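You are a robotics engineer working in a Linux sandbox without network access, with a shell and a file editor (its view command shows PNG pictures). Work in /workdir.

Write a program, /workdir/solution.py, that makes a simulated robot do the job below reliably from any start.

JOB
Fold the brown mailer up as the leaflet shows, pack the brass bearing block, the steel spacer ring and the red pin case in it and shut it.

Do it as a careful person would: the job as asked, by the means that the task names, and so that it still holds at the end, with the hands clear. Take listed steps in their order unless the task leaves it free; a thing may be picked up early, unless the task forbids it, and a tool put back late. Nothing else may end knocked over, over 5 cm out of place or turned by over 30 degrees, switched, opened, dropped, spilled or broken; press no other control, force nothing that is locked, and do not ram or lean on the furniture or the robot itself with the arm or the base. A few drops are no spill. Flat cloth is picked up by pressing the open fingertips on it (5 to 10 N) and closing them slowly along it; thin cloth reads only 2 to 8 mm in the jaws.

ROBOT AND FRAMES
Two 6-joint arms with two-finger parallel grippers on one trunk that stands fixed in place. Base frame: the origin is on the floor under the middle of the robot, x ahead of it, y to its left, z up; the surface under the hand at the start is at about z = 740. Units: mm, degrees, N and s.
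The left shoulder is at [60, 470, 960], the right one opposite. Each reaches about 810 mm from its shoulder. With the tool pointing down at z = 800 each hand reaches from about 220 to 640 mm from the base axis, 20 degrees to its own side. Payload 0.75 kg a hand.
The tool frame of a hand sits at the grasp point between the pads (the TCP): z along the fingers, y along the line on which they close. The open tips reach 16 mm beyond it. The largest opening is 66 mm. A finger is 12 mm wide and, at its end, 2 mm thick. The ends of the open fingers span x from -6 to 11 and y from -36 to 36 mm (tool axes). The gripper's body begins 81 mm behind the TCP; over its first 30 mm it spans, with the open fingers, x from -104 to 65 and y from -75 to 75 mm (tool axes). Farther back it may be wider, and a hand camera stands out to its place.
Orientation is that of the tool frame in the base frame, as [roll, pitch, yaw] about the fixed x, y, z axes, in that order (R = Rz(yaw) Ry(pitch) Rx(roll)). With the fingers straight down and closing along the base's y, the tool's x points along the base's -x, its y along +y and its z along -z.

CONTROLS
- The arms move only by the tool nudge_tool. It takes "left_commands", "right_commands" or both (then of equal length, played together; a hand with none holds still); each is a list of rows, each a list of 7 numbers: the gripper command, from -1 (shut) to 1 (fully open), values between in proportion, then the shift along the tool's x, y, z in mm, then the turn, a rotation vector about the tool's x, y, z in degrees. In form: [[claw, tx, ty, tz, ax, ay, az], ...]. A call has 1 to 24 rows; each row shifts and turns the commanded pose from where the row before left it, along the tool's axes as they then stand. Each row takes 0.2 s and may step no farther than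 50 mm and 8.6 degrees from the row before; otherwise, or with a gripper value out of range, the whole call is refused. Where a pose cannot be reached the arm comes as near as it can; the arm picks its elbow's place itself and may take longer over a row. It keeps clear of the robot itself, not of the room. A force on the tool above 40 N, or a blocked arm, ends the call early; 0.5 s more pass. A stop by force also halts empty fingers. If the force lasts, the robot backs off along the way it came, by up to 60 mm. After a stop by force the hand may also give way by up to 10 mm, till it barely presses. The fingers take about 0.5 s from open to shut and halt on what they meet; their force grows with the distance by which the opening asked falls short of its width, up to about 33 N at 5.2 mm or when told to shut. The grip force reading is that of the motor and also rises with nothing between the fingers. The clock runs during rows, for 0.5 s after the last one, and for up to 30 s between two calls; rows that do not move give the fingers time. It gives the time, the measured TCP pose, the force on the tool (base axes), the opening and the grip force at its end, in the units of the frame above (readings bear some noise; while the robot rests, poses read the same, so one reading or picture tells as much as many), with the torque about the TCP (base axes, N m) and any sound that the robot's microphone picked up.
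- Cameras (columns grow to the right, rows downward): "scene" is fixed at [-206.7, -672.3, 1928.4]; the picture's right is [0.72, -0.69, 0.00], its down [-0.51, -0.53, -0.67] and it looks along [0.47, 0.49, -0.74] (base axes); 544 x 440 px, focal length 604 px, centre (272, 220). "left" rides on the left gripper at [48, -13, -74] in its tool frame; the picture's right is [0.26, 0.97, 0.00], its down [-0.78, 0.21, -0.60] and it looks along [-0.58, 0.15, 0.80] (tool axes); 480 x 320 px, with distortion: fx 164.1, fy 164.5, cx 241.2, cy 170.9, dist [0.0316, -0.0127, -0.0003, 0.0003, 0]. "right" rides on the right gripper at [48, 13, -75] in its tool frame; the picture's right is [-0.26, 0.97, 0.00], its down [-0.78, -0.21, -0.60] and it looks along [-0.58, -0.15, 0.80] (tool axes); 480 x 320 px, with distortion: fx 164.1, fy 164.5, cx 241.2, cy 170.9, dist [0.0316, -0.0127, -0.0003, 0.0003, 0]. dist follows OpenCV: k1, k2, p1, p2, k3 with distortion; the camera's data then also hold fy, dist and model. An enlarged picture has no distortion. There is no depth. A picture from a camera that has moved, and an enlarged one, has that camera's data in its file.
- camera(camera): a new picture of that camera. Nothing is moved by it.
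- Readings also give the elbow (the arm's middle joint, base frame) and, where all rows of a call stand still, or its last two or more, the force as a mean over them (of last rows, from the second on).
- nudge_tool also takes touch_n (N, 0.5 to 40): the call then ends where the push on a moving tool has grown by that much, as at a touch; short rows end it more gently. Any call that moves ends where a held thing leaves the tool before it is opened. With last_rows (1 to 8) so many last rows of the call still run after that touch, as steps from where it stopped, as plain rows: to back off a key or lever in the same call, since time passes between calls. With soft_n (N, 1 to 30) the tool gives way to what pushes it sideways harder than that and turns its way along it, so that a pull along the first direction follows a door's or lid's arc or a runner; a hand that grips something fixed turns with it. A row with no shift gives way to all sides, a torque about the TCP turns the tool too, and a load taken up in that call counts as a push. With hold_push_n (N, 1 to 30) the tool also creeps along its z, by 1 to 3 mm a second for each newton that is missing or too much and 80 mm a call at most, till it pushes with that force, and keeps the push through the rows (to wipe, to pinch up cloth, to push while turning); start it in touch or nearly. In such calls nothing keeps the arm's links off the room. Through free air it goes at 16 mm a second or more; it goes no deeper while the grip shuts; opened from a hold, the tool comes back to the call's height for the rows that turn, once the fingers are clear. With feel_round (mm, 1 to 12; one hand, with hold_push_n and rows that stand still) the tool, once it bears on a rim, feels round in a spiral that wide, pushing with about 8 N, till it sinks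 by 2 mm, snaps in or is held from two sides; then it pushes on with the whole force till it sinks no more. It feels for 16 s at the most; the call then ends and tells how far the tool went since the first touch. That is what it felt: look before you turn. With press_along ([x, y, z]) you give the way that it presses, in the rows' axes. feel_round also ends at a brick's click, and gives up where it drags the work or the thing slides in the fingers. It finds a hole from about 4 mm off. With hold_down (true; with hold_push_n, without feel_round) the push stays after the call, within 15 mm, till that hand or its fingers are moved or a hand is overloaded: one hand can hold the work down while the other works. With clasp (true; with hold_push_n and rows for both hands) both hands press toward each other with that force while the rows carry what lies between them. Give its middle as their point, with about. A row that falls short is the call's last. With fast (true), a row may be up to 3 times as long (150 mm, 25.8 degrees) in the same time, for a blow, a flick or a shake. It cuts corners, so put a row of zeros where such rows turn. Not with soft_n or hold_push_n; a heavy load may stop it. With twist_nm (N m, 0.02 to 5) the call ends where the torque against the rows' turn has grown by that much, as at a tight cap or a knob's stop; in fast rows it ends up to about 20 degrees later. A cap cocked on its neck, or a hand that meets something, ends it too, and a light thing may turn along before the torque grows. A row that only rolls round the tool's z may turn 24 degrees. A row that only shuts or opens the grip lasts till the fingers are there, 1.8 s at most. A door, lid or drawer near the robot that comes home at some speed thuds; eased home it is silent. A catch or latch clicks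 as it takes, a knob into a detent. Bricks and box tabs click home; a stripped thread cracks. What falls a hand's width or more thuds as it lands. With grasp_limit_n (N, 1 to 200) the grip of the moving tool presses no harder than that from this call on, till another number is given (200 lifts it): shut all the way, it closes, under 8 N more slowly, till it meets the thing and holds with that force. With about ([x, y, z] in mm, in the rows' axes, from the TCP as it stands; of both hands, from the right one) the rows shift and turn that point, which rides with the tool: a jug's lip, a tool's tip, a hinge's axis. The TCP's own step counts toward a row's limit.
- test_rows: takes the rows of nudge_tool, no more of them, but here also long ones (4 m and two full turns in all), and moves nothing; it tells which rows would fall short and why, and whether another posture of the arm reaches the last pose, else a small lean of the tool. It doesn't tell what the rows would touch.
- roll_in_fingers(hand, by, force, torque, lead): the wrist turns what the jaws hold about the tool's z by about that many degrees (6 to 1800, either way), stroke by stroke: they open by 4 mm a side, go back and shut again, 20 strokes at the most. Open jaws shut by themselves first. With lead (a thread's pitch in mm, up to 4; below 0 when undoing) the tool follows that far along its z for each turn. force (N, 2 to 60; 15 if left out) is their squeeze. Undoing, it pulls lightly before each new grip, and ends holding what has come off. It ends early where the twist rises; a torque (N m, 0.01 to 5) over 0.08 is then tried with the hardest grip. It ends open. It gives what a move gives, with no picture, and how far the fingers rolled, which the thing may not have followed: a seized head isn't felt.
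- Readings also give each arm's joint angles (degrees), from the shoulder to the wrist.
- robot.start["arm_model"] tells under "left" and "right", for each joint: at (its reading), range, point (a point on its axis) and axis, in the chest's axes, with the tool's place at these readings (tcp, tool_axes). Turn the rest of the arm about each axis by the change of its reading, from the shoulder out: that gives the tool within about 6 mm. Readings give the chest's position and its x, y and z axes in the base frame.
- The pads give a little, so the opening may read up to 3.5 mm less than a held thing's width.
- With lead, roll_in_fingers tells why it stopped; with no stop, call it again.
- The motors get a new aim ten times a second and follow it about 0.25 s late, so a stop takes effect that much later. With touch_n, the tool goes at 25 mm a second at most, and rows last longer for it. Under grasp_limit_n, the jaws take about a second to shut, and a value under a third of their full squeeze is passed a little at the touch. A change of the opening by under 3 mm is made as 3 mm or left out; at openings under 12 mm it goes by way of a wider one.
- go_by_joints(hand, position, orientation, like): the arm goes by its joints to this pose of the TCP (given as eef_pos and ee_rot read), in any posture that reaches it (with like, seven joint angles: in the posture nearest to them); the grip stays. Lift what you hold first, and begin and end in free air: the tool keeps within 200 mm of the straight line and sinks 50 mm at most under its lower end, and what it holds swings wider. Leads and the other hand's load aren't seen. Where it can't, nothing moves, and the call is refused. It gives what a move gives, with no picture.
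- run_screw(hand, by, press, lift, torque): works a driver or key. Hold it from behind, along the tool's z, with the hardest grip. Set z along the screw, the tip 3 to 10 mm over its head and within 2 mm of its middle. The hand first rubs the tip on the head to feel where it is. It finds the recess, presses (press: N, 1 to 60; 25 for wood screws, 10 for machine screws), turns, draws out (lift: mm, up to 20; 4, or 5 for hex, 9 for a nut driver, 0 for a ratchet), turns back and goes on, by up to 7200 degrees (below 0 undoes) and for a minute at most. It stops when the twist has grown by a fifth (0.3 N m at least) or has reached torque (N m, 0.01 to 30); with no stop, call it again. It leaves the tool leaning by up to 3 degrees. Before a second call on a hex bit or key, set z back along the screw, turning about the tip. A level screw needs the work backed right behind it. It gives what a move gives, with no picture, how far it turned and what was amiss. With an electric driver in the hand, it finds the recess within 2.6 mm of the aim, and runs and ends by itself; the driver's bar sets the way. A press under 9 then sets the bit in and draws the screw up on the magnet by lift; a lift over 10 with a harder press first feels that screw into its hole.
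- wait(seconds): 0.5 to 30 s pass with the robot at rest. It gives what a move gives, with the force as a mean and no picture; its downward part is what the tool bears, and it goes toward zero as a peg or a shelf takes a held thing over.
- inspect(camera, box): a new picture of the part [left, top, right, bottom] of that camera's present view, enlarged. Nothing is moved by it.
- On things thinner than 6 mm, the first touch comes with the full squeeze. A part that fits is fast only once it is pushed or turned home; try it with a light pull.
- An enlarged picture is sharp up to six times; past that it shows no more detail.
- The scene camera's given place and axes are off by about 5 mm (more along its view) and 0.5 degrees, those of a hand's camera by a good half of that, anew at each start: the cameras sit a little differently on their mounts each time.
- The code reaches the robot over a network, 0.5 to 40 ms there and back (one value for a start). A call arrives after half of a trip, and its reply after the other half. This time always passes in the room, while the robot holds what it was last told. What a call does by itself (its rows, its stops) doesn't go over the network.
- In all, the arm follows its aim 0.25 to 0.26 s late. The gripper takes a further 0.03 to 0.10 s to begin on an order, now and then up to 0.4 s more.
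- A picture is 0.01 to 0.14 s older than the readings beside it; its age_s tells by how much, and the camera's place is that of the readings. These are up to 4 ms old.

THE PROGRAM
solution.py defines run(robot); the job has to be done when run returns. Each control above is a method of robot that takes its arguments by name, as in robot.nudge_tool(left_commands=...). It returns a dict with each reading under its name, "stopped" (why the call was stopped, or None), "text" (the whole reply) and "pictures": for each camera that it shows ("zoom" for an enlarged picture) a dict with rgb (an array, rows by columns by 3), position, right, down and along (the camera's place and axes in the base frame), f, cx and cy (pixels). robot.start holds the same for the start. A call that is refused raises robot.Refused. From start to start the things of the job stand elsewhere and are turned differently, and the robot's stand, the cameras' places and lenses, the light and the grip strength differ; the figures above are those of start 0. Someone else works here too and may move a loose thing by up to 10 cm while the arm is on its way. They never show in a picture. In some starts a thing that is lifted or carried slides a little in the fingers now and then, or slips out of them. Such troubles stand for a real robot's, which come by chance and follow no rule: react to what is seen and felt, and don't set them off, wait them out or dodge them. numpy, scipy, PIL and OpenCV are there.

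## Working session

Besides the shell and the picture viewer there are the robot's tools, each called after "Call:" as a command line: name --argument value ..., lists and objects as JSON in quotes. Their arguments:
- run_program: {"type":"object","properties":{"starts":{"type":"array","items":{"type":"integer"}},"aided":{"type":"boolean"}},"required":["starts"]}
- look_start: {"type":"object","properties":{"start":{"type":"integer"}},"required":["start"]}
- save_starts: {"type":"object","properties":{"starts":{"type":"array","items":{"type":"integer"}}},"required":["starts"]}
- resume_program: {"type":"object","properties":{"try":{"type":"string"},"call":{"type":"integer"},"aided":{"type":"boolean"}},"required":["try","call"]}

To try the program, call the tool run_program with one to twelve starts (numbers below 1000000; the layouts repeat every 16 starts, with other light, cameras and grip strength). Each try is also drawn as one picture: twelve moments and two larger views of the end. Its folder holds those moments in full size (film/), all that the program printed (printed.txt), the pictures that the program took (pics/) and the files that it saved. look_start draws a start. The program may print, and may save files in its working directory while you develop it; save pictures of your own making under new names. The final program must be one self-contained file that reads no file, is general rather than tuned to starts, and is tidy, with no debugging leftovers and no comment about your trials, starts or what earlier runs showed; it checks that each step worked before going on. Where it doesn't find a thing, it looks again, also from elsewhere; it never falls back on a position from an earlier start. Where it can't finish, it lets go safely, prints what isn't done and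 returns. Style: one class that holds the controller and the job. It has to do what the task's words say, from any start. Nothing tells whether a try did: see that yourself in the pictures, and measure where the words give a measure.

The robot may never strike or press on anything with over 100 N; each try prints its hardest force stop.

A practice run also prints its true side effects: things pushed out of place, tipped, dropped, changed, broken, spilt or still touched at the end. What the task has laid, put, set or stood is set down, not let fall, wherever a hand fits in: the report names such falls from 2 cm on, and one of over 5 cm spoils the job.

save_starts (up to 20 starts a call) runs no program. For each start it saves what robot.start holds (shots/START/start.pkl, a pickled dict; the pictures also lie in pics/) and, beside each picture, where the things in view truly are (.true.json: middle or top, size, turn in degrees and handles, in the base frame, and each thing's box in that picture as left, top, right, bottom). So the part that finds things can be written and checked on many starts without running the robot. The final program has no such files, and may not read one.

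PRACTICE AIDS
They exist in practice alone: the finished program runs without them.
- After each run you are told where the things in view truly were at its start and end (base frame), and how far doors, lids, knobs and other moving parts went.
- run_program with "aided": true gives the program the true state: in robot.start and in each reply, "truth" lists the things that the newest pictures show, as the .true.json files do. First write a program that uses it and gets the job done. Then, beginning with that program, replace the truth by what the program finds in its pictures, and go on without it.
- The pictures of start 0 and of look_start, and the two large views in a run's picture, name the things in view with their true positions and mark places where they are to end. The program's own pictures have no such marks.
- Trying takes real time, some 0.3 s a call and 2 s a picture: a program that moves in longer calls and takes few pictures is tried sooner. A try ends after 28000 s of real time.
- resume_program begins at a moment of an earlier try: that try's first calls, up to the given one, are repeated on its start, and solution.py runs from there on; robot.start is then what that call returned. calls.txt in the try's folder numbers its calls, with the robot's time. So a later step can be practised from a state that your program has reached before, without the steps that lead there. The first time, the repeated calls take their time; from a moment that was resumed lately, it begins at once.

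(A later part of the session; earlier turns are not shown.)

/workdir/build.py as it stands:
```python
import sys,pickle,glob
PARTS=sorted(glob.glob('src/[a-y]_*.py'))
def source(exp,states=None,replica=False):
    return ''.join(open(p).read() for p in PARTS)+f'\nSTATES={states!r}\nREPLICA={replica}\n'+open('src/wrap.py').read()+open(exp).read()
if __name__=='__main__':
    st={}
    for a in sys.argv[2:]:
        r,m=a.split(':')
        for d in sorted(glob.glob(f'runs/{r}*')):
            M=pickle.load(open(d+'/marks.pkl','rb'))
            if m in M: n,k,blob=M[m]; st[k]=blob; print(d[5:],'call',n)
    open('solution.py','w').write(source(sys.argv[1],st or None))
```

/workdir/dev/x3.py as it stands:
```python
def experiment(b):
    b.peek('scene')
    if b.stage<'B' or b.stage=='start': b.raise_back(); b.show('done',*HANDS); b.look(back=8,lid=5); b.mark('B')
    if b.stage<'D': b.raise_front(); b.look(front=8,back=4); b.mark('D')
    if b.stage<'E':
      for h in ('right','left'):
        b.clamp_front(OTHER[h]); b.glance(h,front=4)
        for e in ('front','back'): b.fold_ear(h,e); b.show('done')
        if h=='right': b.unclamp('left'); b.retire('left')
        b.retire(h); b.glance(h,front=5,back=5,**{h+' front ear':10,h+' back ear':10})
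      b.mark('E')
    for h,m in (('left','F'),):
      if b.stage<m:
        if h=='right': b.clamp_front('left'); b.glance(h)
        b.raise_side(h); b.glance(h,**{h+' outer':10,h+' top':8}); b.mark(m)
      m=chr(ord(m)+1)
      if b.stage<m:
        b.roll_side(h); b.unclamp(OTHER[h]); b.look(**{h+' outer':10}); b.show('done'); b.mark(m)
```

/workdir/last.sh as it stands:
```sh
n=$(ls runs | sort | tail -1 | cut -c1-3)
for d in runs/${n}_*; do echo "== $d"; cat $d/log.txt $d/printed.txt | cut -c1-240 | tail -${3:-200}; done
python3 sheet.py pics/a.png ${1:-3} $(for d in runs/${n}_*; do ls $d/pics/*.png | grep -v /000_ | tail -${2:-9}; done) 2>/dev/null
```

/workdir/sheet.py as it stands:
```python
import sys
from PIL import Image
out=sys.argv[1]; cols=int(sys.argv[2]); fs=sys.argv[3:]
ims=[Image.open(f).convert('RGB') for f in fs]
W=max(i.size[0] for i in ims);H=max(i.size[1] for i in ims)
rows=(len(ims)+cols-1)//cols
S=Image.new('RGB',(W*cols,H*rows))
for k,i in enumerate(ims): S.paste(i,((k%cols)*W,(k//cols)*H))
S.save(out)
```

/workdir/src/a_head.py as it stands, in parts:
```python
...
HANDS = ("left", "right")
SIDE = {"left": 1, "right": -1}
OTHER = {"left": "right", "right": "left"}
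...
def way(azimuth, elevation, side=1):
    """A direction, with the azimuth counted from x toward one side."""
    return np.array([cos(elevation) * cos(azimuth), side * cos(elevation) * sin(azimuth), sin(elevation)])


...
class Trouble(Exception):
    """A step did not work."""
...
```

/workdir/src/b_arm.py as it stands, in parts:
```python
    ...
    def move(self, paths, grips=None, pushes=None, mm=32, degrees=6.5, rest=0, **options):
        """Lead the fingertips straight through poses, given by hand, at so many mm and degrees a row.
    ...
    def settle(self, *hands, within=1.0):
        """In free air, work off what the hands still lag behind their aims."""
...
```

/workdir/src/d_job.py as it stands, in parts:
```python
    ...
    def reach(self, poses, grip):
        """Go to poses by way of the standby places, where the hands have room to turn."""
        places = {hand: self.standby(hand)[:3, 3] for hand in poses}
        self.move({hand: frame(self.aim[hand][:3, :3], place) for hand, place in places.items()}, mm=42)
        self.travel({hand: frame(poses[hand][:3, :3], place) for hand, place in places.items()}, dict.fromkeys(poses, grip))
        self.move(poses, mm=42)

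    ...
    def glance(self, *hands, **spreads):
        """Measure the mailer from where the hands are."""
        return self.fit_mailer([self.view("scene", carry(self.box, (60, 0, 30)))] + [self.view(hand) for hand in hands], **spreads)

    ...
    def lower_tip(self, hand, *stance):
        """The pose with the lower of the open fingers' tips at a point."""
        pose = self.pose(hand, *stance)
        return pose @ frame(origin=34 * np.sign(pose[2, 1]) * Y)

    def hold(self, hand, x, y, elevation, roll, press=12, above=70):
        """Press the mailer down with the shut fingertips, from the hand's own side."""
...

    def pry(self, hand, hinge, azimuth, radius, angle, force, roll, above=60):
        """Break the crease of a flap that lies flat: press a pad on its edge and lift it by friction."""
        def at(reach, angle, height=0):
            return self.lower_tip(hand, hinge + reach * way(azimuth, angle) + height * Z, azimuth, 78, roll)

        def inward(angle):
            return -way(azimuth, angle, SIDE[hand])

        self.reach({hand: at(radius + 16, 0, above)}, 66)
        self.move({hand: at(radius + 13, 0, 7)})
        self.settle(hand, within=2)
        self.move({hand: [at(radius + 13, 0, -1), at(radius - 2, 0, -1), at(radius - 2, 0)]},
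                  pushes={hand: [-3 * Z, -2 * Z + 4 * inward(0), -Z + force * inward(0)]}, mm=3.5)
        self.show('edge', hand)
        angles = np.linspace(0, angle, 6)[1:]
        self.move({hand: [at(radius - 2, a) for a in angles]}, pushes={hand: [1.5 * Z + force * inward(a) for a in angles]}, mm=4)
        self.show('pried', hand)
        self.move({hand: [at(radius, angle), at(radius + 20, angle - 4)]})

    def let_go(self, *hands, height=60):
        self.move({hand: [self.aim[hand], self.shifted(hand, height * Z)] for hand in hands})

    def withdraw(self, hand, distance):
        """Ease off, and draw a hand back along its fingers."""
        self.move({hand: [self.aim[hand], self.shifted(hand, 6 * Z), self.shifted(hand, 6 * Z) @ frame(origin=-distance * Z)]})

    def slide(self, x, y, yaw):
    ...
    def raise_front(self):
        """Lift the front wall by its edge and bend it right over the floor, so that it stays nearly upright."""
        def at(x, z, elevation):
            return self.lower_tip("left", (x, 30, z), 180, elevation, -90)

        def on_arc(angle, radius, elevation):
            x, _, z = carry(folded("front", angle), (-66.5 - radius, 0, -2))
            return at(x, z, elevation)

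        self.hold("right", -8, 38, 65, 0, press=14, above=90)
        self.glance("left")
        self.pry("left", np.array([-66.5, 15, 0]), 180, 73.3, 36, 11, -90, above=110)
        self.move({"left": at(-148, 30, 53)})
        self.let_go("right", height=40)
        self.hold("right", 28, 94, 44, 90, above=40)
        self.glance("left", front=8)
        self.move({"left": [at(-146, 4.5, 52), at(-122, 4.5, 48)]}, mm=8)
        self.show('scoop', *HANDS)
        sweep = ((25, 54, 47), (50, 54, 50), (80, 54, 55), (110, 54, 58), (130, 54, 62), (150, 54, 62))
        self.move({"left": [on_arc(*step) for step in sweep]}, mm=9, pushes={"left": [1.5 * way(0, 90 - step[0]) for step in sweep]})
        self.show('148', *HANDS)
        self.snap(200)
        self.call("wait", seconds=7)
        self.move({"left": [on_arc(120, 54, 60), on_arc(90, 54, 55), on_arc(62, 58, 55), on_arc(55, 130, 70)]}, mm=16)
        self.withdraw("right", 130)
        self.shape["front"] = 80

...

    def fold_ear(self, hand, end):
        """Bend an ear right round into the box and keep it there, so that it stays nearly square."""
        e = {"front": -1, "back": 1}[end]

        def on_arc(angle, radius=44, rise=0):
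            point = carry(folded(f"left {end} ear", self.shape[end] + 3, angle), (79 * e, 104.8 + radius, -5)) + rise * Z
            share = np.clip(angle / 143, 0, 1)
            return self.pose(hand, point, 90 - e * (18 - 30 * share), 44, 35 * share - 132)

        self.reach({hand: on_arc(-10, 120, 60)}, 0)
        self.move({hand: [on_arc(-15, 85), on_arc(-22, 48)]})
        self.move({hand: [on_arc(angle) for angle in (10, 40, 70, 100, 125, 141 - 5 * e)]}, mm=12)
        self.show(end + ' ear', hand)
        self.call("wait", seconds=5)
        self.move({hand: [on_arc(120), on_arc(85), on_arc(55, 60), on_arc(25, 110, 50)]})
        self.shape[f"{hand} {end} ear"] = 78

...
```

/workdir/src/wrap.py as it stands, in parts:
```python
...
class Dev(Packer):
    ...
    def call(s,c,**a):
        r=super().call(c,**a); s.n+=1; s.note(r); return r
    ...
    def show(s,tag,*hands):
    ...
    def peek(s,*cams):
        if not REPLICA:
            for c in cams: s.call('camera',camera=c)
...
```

```bash
cd /workdir && python3 - <<'E'
p='/workdir/src/d_job.py'; s=open(p).read()
i=s.index("    def pry("); j=s.index("    def let_go(")
s=s[:i]+'''    def pry(self, hand, hinge, azimuth, radius, angle, force, roll, above=60):
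        """Break the crease of a flap that lies flat: press a pad on its edge and lift it by friction."""
        def at(reach, angle, height=0):
            return self.lower_tip(hand, hinge + reach * way(azimuth, angle) + height * Z, azimuth, 78, roll)

        def inward(angle):
            return -way(azimuth, angle, SIDE[hand])

        def press(path, forces, mm):
            against = [bearing - 0.7 * np.multiply(force, (1, 1, 0)) for force in forces]
            self.move({hand: path, holder: self.aim[holder]}, pushes={hand: forces, holder: against}, mm=mm)

        holder = OTHER[hand]
        bearing = self.push[holder][2] * Z
        self.reach({hand: at(radius + 16, 0, above)}, 66)
        self.move({hand: at(radius + 13, 0, 7)})
        self.settle(hand, within=2)
        press([at(radius + 13, 0, -1), at(radius - 2, 0, -1), at(radius - 2, 0)],
              [-3 * Z, -2 * Z + 4 * inward(0), -Z + force * inward(0)], 3.5)
        self.show('edge', *HANDS)
        angles = np.linspace(0, angle, 6)[1:]
        press([at(radius - 2, a) for a in angles], [1.5 * Z + force * inward(a) for a in angles], 4)
        self.show('pried', *HANDS)
        press([at(radius, angle), at(radius + 20, angle - 4)], np.zeros((2, 3)), 32)

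'''+s[j:]
s=s.replace('self.hold("right", -8, 38, 65, 0, press=14, above=90)','self.hold("right", -8, 38, 65, 0, press=16, above=90)').replace("73.3, 36, 11, -90, above=110","73.3, 36, 10, -90, above=110")
s=s.replace('''        self.glance("left", front=8)
''','''        self.glance("left", front=8)
        if self.shape["front"] < 5:
            raise Trouble("the front wall did not come up")
''')
open(p,'w').write(s)
E
python3 rs2.py dev/x3.py B "mu_t=.5" | cut -c1-200 | head -8;  python3 build.py dev/x3.py 027:B
```

```text
 58 edge      l[-106  16  7] e[-1.6 1.  0. ] f[-14  8 -2] q[61 50 70 -13 56 -16] r[-10 -39  5] e[-1.4 -0.4 -0.1] f[6 -1 22] q[41 54 65 27 49 -71] box(0,-0,-0) B75 lid3 lw12
        r_fing1>floor:11.7 r_fing-1>floor:11.4 l_fing-1>table:13.5 l_fing-1>F:10.3
 59 pried     l[-92 16 50] e[-1.4 0.7 0.7] f[-12  6 -1] q[60 47 68 -12 62 -19] r[-10 -39  5] e[-2.1 -0.1 -0.1] f[2 -2 21] q[41 54 65 27 49 -71] box(1,-0,-0) F35 B75 lid3 lw12
        l_fing-1>F:9.7 r_fing1>floor:10.2 r_fing-1>floor:9.6
 69 scoop     l[-99 30 25] e[-2.3 0. -2.7] f[-5 15 6] q[70 46 85 -55 52 23] r[27 -94  3] e[-0.2 0.3 -0.2] f[6 1 17] q[27 56 73 61 50 -19] box(0,0,-0) F14 B75 lid3 lw12
        l_fing-1>F:8.9 r_fing1>floor:10.4 r_fing-1>floor:9.8
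 70 148       l[5 29 50] e[-3.2 -1.4 2.2] f[-14 21  8] q[55 50 65 -30 54 -14] r[27 -94  3] e[-0.  0.6 -0.2] f[5 2 17] q[27 56 73 61 50 -19] box(1,0,-1) F143 B75 lid3 lfe-21 lw12 rfe-21
        l_fing-1>F:6.6 r_fing1>floor:8.5
027_start0 call 96
```

Call:
resume_program --try "027_start0" --call 96 --aided true

```text
start 0: the program ran to its end; ended at 404 s after 142 calls; force stops 0; side effects: none; picture: runs/028_start0/film.png
truly, at the start (base frame, mm): brown mailer middle [324.0, 143.0, 741.0], turned -124.0 degrees; brass bearing block middle [541.0, -389.0, 748.0], turned 105.0 degrees; brown mailer inside top [327.0, 141.0, 743.0], turned -124.0 degrees; steel spacer ring middle [658.0, 450.0, 748.0], turned 159.0 degrees; red pin case middle [645.0, 238.0, 749.0], turned -63.0 degrees; brown mailer right back ear middle [331.0, -26.0, 741.0], turned to 0.0 degrees (shut 90.0, open 0.0); brown mailer right lid wing middle [423.0, -76.0, 741.0], turned to 0.0 degrees (shut 90.0, open 0.0); brown mailer right outer wall middle [242.0, 23.0, 741.0], turned to -0.0 degrees (shut 90.0, open 0.0); brown mailer back wall middle [409.0, 85.0, 741.0], turned to -0.0 degrees (shut 90.0, open 0.0); brown mailer right wall top middle [219.0, -9.0, 741.0], turned to 0.0 degrees (shut 90.0, open 0.0); brown mailer lid middle [492.0, 28.0, 741.0], turned to -0.0 degrees (shut 90.0, open 0.0); brown mailer right inner wall middle [197.0, -42.0, 741.0], turned to 0.0 degrees (shut 90.0, open 0.0); brown mailer left front ear middle [316.0, 312.0, 741.0], turned to -0.0 degrees (shut 90.0, open 0.0); brown mailer left outer wall middle [406.0, 263.0, 741.0], turned to 0.0 degrees (shut 90.0, open 0.0); brown mailer left wall top middle [428.0, 296.0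, 741.0], turned to 0.0 degrees (shut 90.0, open 0.0); brown mailer left inner wall middle [450.0, 328.0, 741.0], turned to 0.0 degrees (shut 90.0, open 0.0)
truly, at the end (base frame, mm): brown mailer middle [446.0, 0.0, 741.0], turned -91.0 degrees; brass bearing block middle [541.0, -389.0, 748.0], turned 105.0 degrees; brown mailer inside top [450.0, 0.0, 743.0], turned -91.0 degrees; steel spacer ring middle [658.0, 450.0, 748.0], turned 159.0 degrees; red pin case middle [645.0, 238.0, 749.0], turned -63.0 degrees; brown mailer left inner wall middle [447.0, 135.0, 831.0], turned to 61.9 degrees (shut 90.0, open 0.0); brown mailer left wall top middle [448.0, 157.0, 800.0], turned to 19.6 degrees (shut 90.0, open 0.0); brown mailer left lid wing middle [553.0, 123.0, 874.0], turned to 8.0 degrees (shut 90.0, open 0.0); brown mailer right lid wing middle [555.0, -125.0, 873.0], turned to 0.1 degrees (shut 90.0, open 0.0); brown mailer right inner wall middle [444.0, -224.0, 742.0], turned to -0.1 degrees (shut 90.0, open 0.0); brown mailer left outer wall middle [447.0, 132.0, 769.0], turned to 49.6 degrees (shut 90.0, open 0.0); brown mailer right wall top middle [444.0, -185.0, 742.0], turned to 0.1 degrees (shut 90.0, open 0.0); brown mailer left back ear middle [496.0, 111.0, 784.0], turned to 78.5 degrees (shut 90.0, open 0.0); brown mailer left front ear middle [405.0, 111.0, 781.0], turned to 79.9 degrees (shut 90.0, open 0.0); brown mailer right back ear middle [494.0, -111.0, 784.0], turned to 79.0 degrees (shut 90.0, open 0.0); brown mailer right front ear middle [403.0, -110.0, 781.0], turned to 80.0 degrees (shut 90.0, open 0.0)
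truly, parts that move: brown mailer right back ear turns from 90 (shut) to 0 (open) degrees: 0 at the start, -2.2 to 136.8 on the way, 79 at the end; brown mailer right lid wing turns from 90 (shut) to 0 (open) degrees: 0 at the start, 0 to 0.1 on the way, 0.1 at the end; brown mailer right outer wall turns from 90 (shut) to 0 (open) degrees: -0 at the start, -0 to 3.6 on the way, 0.2 at the end; brown mailer back wall turns from 90 (shut) to 0 (open) degrees: -0 at the start, -0 to 140.2 on the way, 72.1 at the end; brown mailer right wall top turns from 90 (shut) to 0 (open) degrees: 0 at the start, 0 to 0.3 on the way, 0.1 at the end; brown mailer lid turns from 90 (shut) to 0 (open) degrees: -0 at the start, -0.4 to 11.6 on the way, -0.4 at the end; brown mailer right inner wall turns from 90 (shut) to 0 (open) degrees: 0 at the start, -0.1 to 0 on the way, -0.1 at the end; brown mailer left front ear turns from 90 (shut) to 0 (open) degrees: -0 at the start, -6.2 to 136.3 on the way, 79.9 at the end
```

```bash
cd /workdir && bash last.sh 3 6
```

```text
== runs/028_start0
105 fit x 472(+4~0) y 11(+3~0) yaw 6(-0~0)
110 edge      l[-104  14  7] e[0.3 -0.5 0.1] f[-12 -7 -3] r[-13 -37  5] e[-4.7 2.2 0.2] f[9 2 22] box(-2,-2,-1) B77 lw8
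111 pried     l[-81 19 44] e[10.1 4.3 -4.8] f[-6 -2 -8] r[-13 -37  5] e[-3.8 1.6 0.1] f[11 6 22] box(1,-4,-2) F6 B76 lw8
122 fit x 477(+4~0) y 9(+2~0) yaw 4(-0~0) F 6(-0~1)
123 scoop     l[-103  26  26] e[-6.5 -4.4 -1.3] f[-6 7 4] r[25 -88  3] e[-0.8 3.1 -0.5] f[-2 0 20] box(-3,-2,-1) F11 B76 lw8
124 148       l[6 24 54] e[-2.3 -6.  6.3] f[-10 11  8] r[26 -88  3] e[-0.  3.1 -0.3] f[0 2 19] box(1,-1,-3) F137 B76 lfe-3 lw8 rfe-3
134 fit x 481(+3~0) y 10(+2~0) yaw 1(+0~0) F 82(+1~0) B 75(-1~0)
MARK D 135 t 202.5
142 clamp     l[-70 53 52] e[-1.2 1.2 -2.5] f[-2 4 15] box(-2,0,0) F85 B74 lw8
144 fit x 451(+3~0) y -0(-0~1) yaw -0(-0~0) F 86(+1~1)
150 front ear r[-33 -75 14] e[4. -2.6 -0.3] f[-6 -6 4] box(-3,0,0) F85 B74 lw8 rfe137
152 done      box(-3,0,0) F85 B74 lw8 rfe80
157 back ear  r[35 -77 23] e[0.7 1.1 1.8] f[-7 -5 5] box(-3,0,0) F85 B70 lw8 rfe80 rbe136
159 done      box(-3,0,0) F85 B70 lw8 rfe80 rbe79
171 fit x 455(+3~0) y -0(+2~0) yaw 1(-0~0) F 82(+1~1) B 69(-0~0) rfe 78(-2~10) rbe 77(-2~10)
178 clamp     r[-72 -54 52] e[-2.3 -0.9 -2.7] f[0 -2 15] box(-6,-2,-1) F85 B70 lw8 rfe80 rbe79
180 fit x 448(+4~0) y 0(+2~0) yaw -0(+1~0) F 86(+1~1)
186 front ear l[-32 74 13] e[4.3 2. -1. ] f[-5 5 3] box(-4,-2,-1) F85 B70 lfe135 lw8 rfe80 rbe79
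188 done      box(-4,-2,-1) F85 B70 lfe79 lw8 rfe80 rbe79
193 back ear  l[37 76 22] e[-0. -1.3 -1.7] f[-8 6 5] box(-4,-2,-1) F85 B70 lfe79 lbe134 lw8 rfe80 rbe79
195 done      box(-4,-2,-1) F85 B70 lfe79 lbe78 lw8 rfe80 rbe79
201 fit x 448(+4~0) y 0(+2~0) yaw -0(+1~0) F 87(+2~1) B 69(-0~0) lfe 78(-1~10) lbe 80(+1~1)
MARK E 202 t 341.9
207 edge      l[-19 228  6] e[1.1 4. -0.8] f[-5 13 1] r[-69 -55 52] e[-2.2 -0.9 -2.1] f[0 -7 11] box(-4,-2,-1) F85 B70 lfe79 lbe78 lw8 rfe80 rbe79
209 pried     l[-25 182 95] e[-5. -13.8  0.7] f[2 1 -6] r[-69 -54 52] e[-1.9 -0.3 -2.6] f[-3 -5 10] box(-3,-2,-1) F86 B70 lfe79 lbe78 lw8 lT5 rfe80 rbe79
213 fit x 449(+4~0) y 0(+2~0) yaw -1(+0~0) lO 0(+0~1) lT 3(-1~1)
214 scoop     l[-21 206 30] e[1.5 1.3 -0.9] f[-6 4 3] box(-4,-3,-0) F85 B70 lfe79 lbe78 lw8 lO2 lT10 lI4 rfe80 rbe79
215 up        l[-20 70 144] e[2.7 0.4 -1.1] f[-7 6 2] box(-3,-3,-1) F85 B70 lfe90 lbe91 lw8 lO90 lT15 lI7 rfe80 rbe79
220 fit x 448(+2~0) y -1(+2~0) yaw -1(+1~0) lO 47(+2~1) lT 9(+0~2)
MARK F 221 t 372.2
223 flat      l[-14 81 82] e[5.3 3.4 2.5] f[-5 9 4] box(-2,-2,-1) F85 B70 lfe94 lbe96 lw8 lO91 lT36 lI51 rfe80 rbe79
224 rolled    l[-13 80 60] e[7.4 -20.3 37.3] f[-1 -5 20] box(-2,-2,-1) F85 B70 lfe90 lbe90 lw8 lO90 lT10 lI102 rfe80 rbe79
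226 shut      l[-13 82 60] e[7.1 -22.6 36.9] f[-2 -3 18] box(-2,-2,-1) F85 B71 lfe90 lbe90 lw8 lO90 lT10 lI103 rfe80 rbe79
237 fit x 450(+4~0) y 5(+5~1) yaw -1(+0~0) lO 45(-4~1)
237 done      box(-3,-5,-0) F81 B72 lfe80 lbe78 lw8 lO50 lT20 lI62 rfe80 rbe79
MARK G 238 t 403.6
time 403.6
```

View /workdir/pics/a.png

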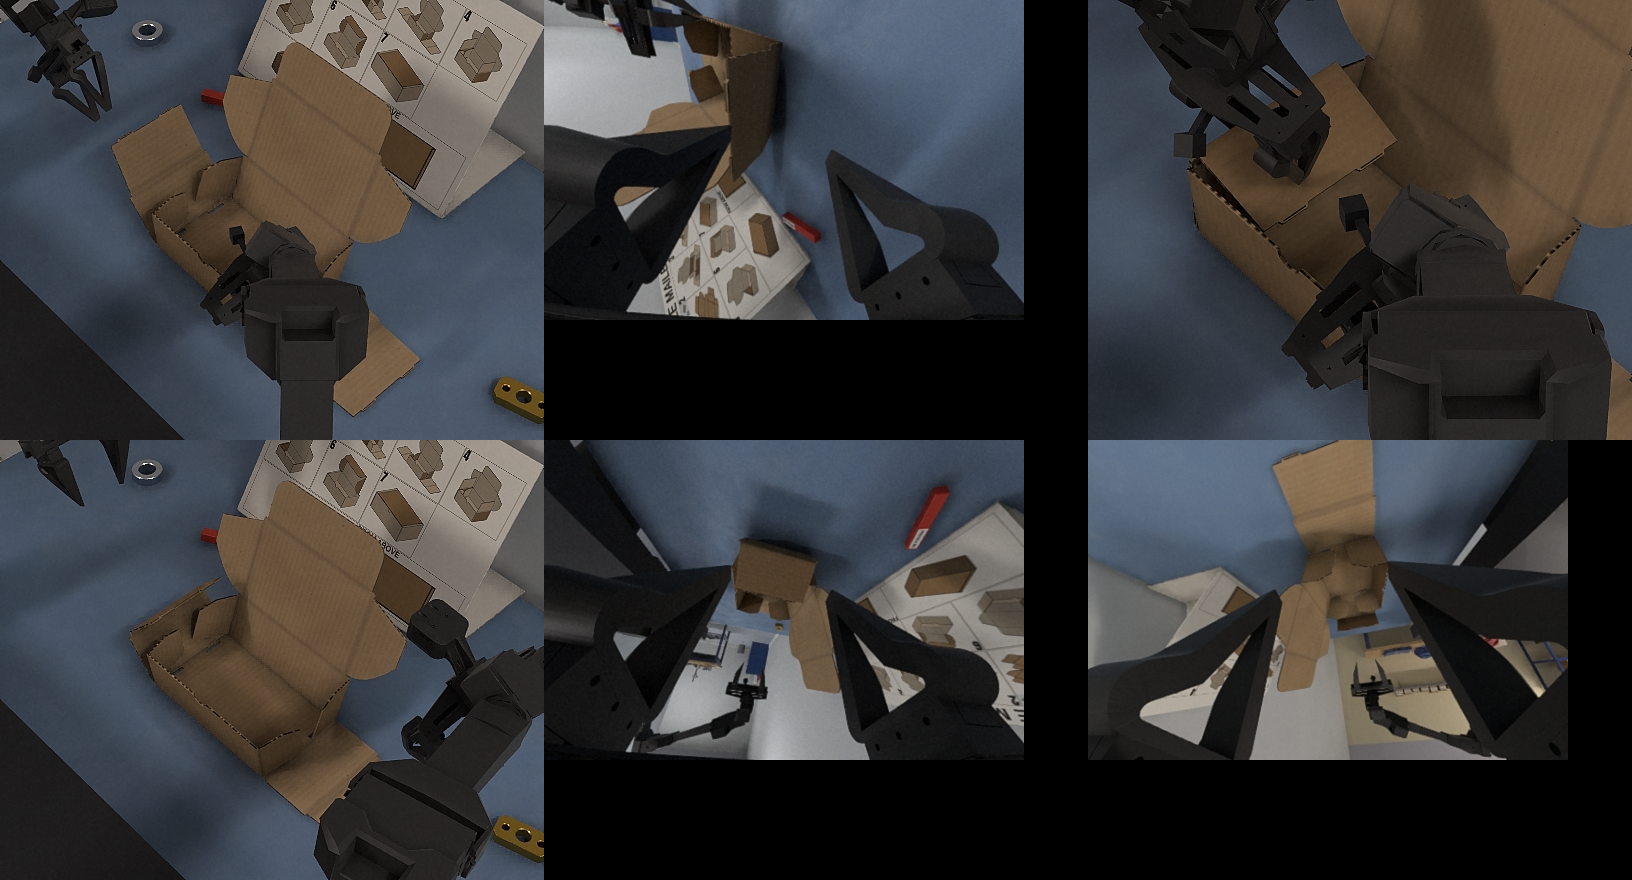

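```bash
cd /workdir && ls runs/028_start0/pics/*.png | tail -5 && grep -n "" runs/028_start0/calls.txt | sed -n '221,230p' | cut -c1-200 && python3 -c "
import cv2,glob
f=sorted(glob.glob('runs/028_start0/pics/*.png'))[-4]
im=cv2.imread(f)[0:300,60:400]; im=cv2.resize(im,None,fx=3,fy=3,interpolation=cv2.INTER_CUBIC); im=((im/255.)**.6*255).astype('uint8'); cv2.imwrite('pics/z.png',im)"
```

```text
runs/028_start0/pics/261_left.png
runs/028_start0/pics/267_zoom.png
runs/028_start0/pics/278_zoom.png
runs/028_start0/pics/279_left.png
runs/028_start0/pics/280_right.png
221:221 372.2 s wait
222:222 373.6 s nudge_tool
223:223 377.3 s nudge_tool
224:224 381.4 s nudge_tool
225:225 381.4 s inspect
226:226 383.2 s nudge_tool
227:227 389.6 s nudge_tool
228:228 390.9 s nudge_tool
229:229 392.0 s nudge_tool
230:230 393.3 s nudge_tool
```

View /workdir/pics/z.png

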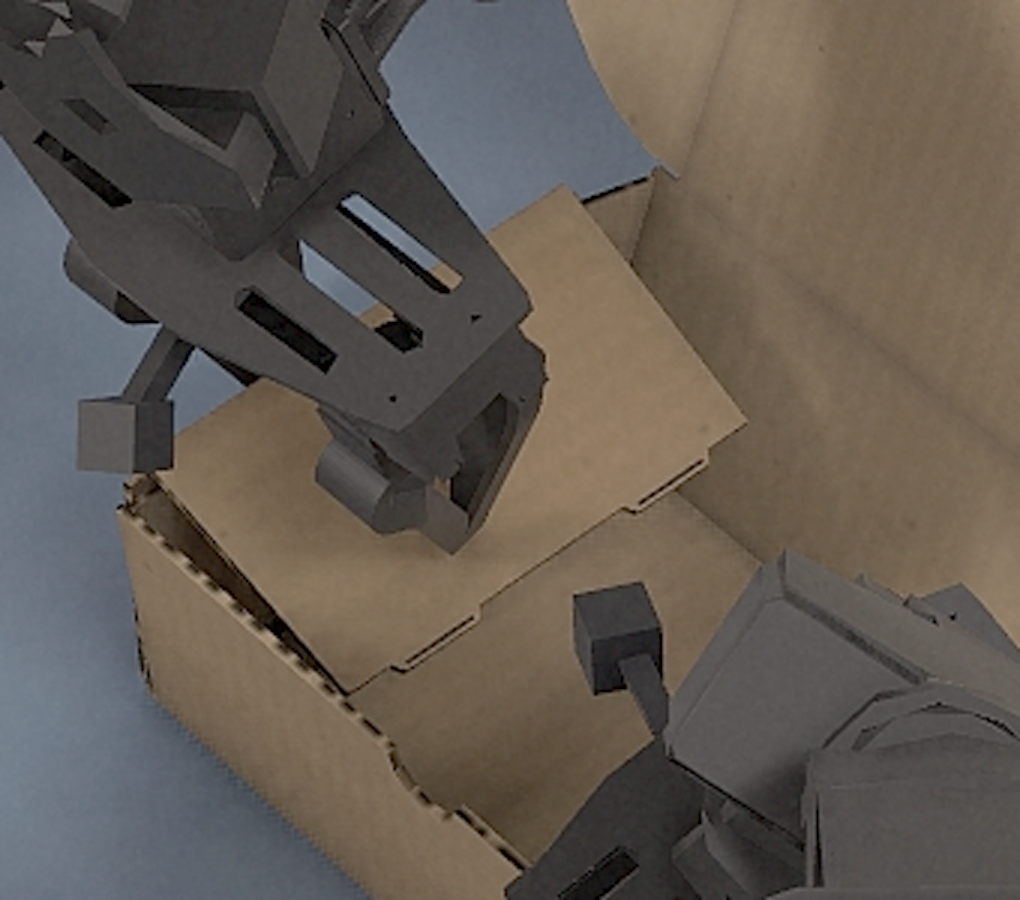

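```bash
cd /workdir && python3 - <<'E'
p='/workdir/src/d_job.py'; s=open(p).read()
s=s.replace("def fold_ear(self, hand, end):","def fold_ear(self, hand, end, secs=5):").replace('self.call("wait", seconds=5)','self.call("wait", seconds=secs)')
open(p,'w').write(s)
E
cat > dev/x4.py <<'E'
def experiment(b):
    for secs in (5,30,30):
        b.fold_ear('left','front',secs); b.peek('scene'); b.show('done')
    b.call('wait',seconds=30); b.peek('scene'); b.show('later')
E
python3 build.py dev/x4.py 028:E
```

```text
028_start0 call 202
```

Call:
resume_program --try "028_start0" --call 202 --aided true

```text
start 0: the program ran to its end; ended at 476 s after 27 calls; force stops 0; side effects: sample box front is still touched; picture: runs/029_start0/film.png
truly, at the start (base frame, mm): brown mailer middle [324.0, 143.0, 741.0], turned -124.0 degrees; brass bearing block middle [541.0, -389.0, 748.0], turned 105.0 degrees; brown mailer inside top [327.0, 141.0, 743.0], turned -124.0 degrees; steel spacer ring middle [658.0, 450.0, 748.0], turned 159.0 degrees; red pin case middle [645.0, 238.0, 749.0], turned -63.0 degrees; brown mailer right back ear middle [331.0, -26.0, 741.0], turned to 0.0 degrees (shut 90.0, open 0.0); brown mailer right lid wing middle [423.0, -76.0, 741.0], turned to 0.0 degrees (shut 90.0, open 0.0); brown mailer right outer wall middle [242.0, 23.0, 741.0], turned to -0.0 degrees (shut 90.0, open 0.0); brown mailer back wall middle [409.0, 85.0, 741.0], turned to -0.0 degrees (shut 90.0, open 0.0); brown mailer right wall top middle [219.0, -9.0, 741.0], turned to 0.0 degrees (shut 90.0, open 0.0); brown mailer lid middle [492.0, 28.0, 741.0], turned to -0.0 degrees (shut 90.0, open 0.0); brown mailer right inner wall middle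 [197.0, -42.0, 741.0], turned to 0.0 degrees (shut 90.0, open 0.0); brown mailer left front ear middle [316.0, 312.0, 741.0], turned to -0.0 degrees (shut 90.0, open 0.0); brown mailer left outer wall middle [406.0, 263.0, 741.0], turned to 0.0 degrees (shut 90.0, open 0.0); brown mailer left wall top middle [428.0, 296.0, 741.0], turned to 0.0 degrees (shut 90.0, open 0.0); brown mailer left inner wall middle [450.0, 328.0, 741.0], turned to 0.0 degrees (shut 90.0, open 0.0)
truly, at the end (base frame, mm): brown mailer middle [444.0, -2.0, 742.0], turned -91.0 degrees; brass bearing block middle [541.0, -389.0, 748.0], turned 105.0 degrees; brown mailer inside top [448.0, -2.0, 743.0], turned -91.0 degrees; steel spacer ring middle [658.0, 450.0, 748.0], turned 159.0 degrees; red pin case middle [645.0, 238.0, 749.0], turned -63.0 degrees; brown mailer right front ear middle [403.0, -112.0, 779.0], turned to 79.9 degrees (shut 90.0, open 0.0); brown mailer front wall middle [375.0, -1.0, 778.0], turned to 85.0 degrees (shut 90.0, open 0.0); brown mailer left inner wall middle [447.0, 222.0, 742.0], turned to -0.0 degrees (shut 90.0, open 0.0); brown mailer left wall top middle [446.0, 183.0, 742.0], turned to -0.1 degrees (shut 90.0, open 0.0); brown mailer left outer wall middle [446.0, 143.0, 742.0], turned to 0.0 degrees (shut 90.0, open 0.0); brown mailer left front ear middle [406.0, 106.0, 779.0], turned to 83.8 degrees (shut 90.0, open 0.0); brown mailer right outer wall middle [443.0, -147.0, 742.0], turned to 0.0 degrees (shut 90.0, open 0.0); brown mailer right back ear middle [494.0, -113.0, 785.0], turned to 79.0 degrees (shut 90.0, open 0.0); brown mailer left back ear middle [496.0, 108.0, 785.0], turned to 78.4 degrees (shut 90.0, open 0.0); brown mailer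 right wall top middle [442.0, -187.0, 742.0], turned to 0.1 degrees (shut 90.0, open 0.0); brown mailer back wall middle [523.0, -3.0, 776.0], turned to 69.9 degrees (shut 90.0, open 0.0)
truly, parts that move: brown mailer right back ear turns from 90 (shut) to 0 (open) degrees: 0 at the start, -1.1 to 136.8 on the way, 79 at the end; brown mailer right lid wing turns from 90 (shut) to 0 (open) degrees: 0 at the start, 0 to 0.1 on the way, 0.1 at the end; brown mailer right outer wall turns from 90 (shut) to 0 (open) degrees: -0 at the start, -0 to 0.3 on the way, 0 at the end; brown mailer back wall turns from 90 (shut) to 0 (open) degrees: -0 at the start, -0 to 78.6 on the way, 69.9 at the end; brown mailer right wall top turns from 90 (shut) to 0 (open) degrees: 0 at the start, 0 to 0.2 on the way, 0.1 at the end; brown mailer lid turns from 90 (shut) to 0 (open) degrees: -0 at the start, -0.1 to -0 on the way, -0.1 at the end; brown mailer right inner wall turns from 90 (shut) to 0 (open) degrees: 0 at the start, -0.1 to 0 on the way, -0.1 at the end; brown mailer left front ear turns from 90 (shut) to 0 (open) degrees: -0 at the start, -6.2 to 140.6 on the way, 83.8 at the end
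```

```bash
cd /workdir && bash last.sh 3 6
```

```text
== runs/029_start0
208 front ear l[-33 74 14] e[4. 1.7 0.2] f[-7 6 4] box(-4,-2,-1) F85 B70 lfe136 lbe78 lw8 rfe80 rbe79
211 done      box(-4,-2,-1) F85 B70 lfe82 lbe78 lw8 rfe80 rbe79
216 front ear l[-34 72 13] e[2.8 0.2 -0.9] f[-7 7 4] box(-4,-2,-1) F85 B70 lfe138 lbe78 lw8 rfe80 rbe79
219 done      box(-4,-2,-1) F85 B70 lfe84 lbe78 lw8 rfe80 rbe79
224 front ear l[-34 73 14] e[2.8 1. -0.2] f[-7 6 4] box(-4,-2,-1) F85 B70 lfe137 lbe78 lw8 rfe80 rbe79
227 done      box(-4,-2,-1) F85 B70 lfe84 lbe78 lw8 rfe80 rbe79
229 later     box(-4,-2,-1) F85 B70 lfe84 lbe78 lw8 rfe80 rbe79
time 476.4
```

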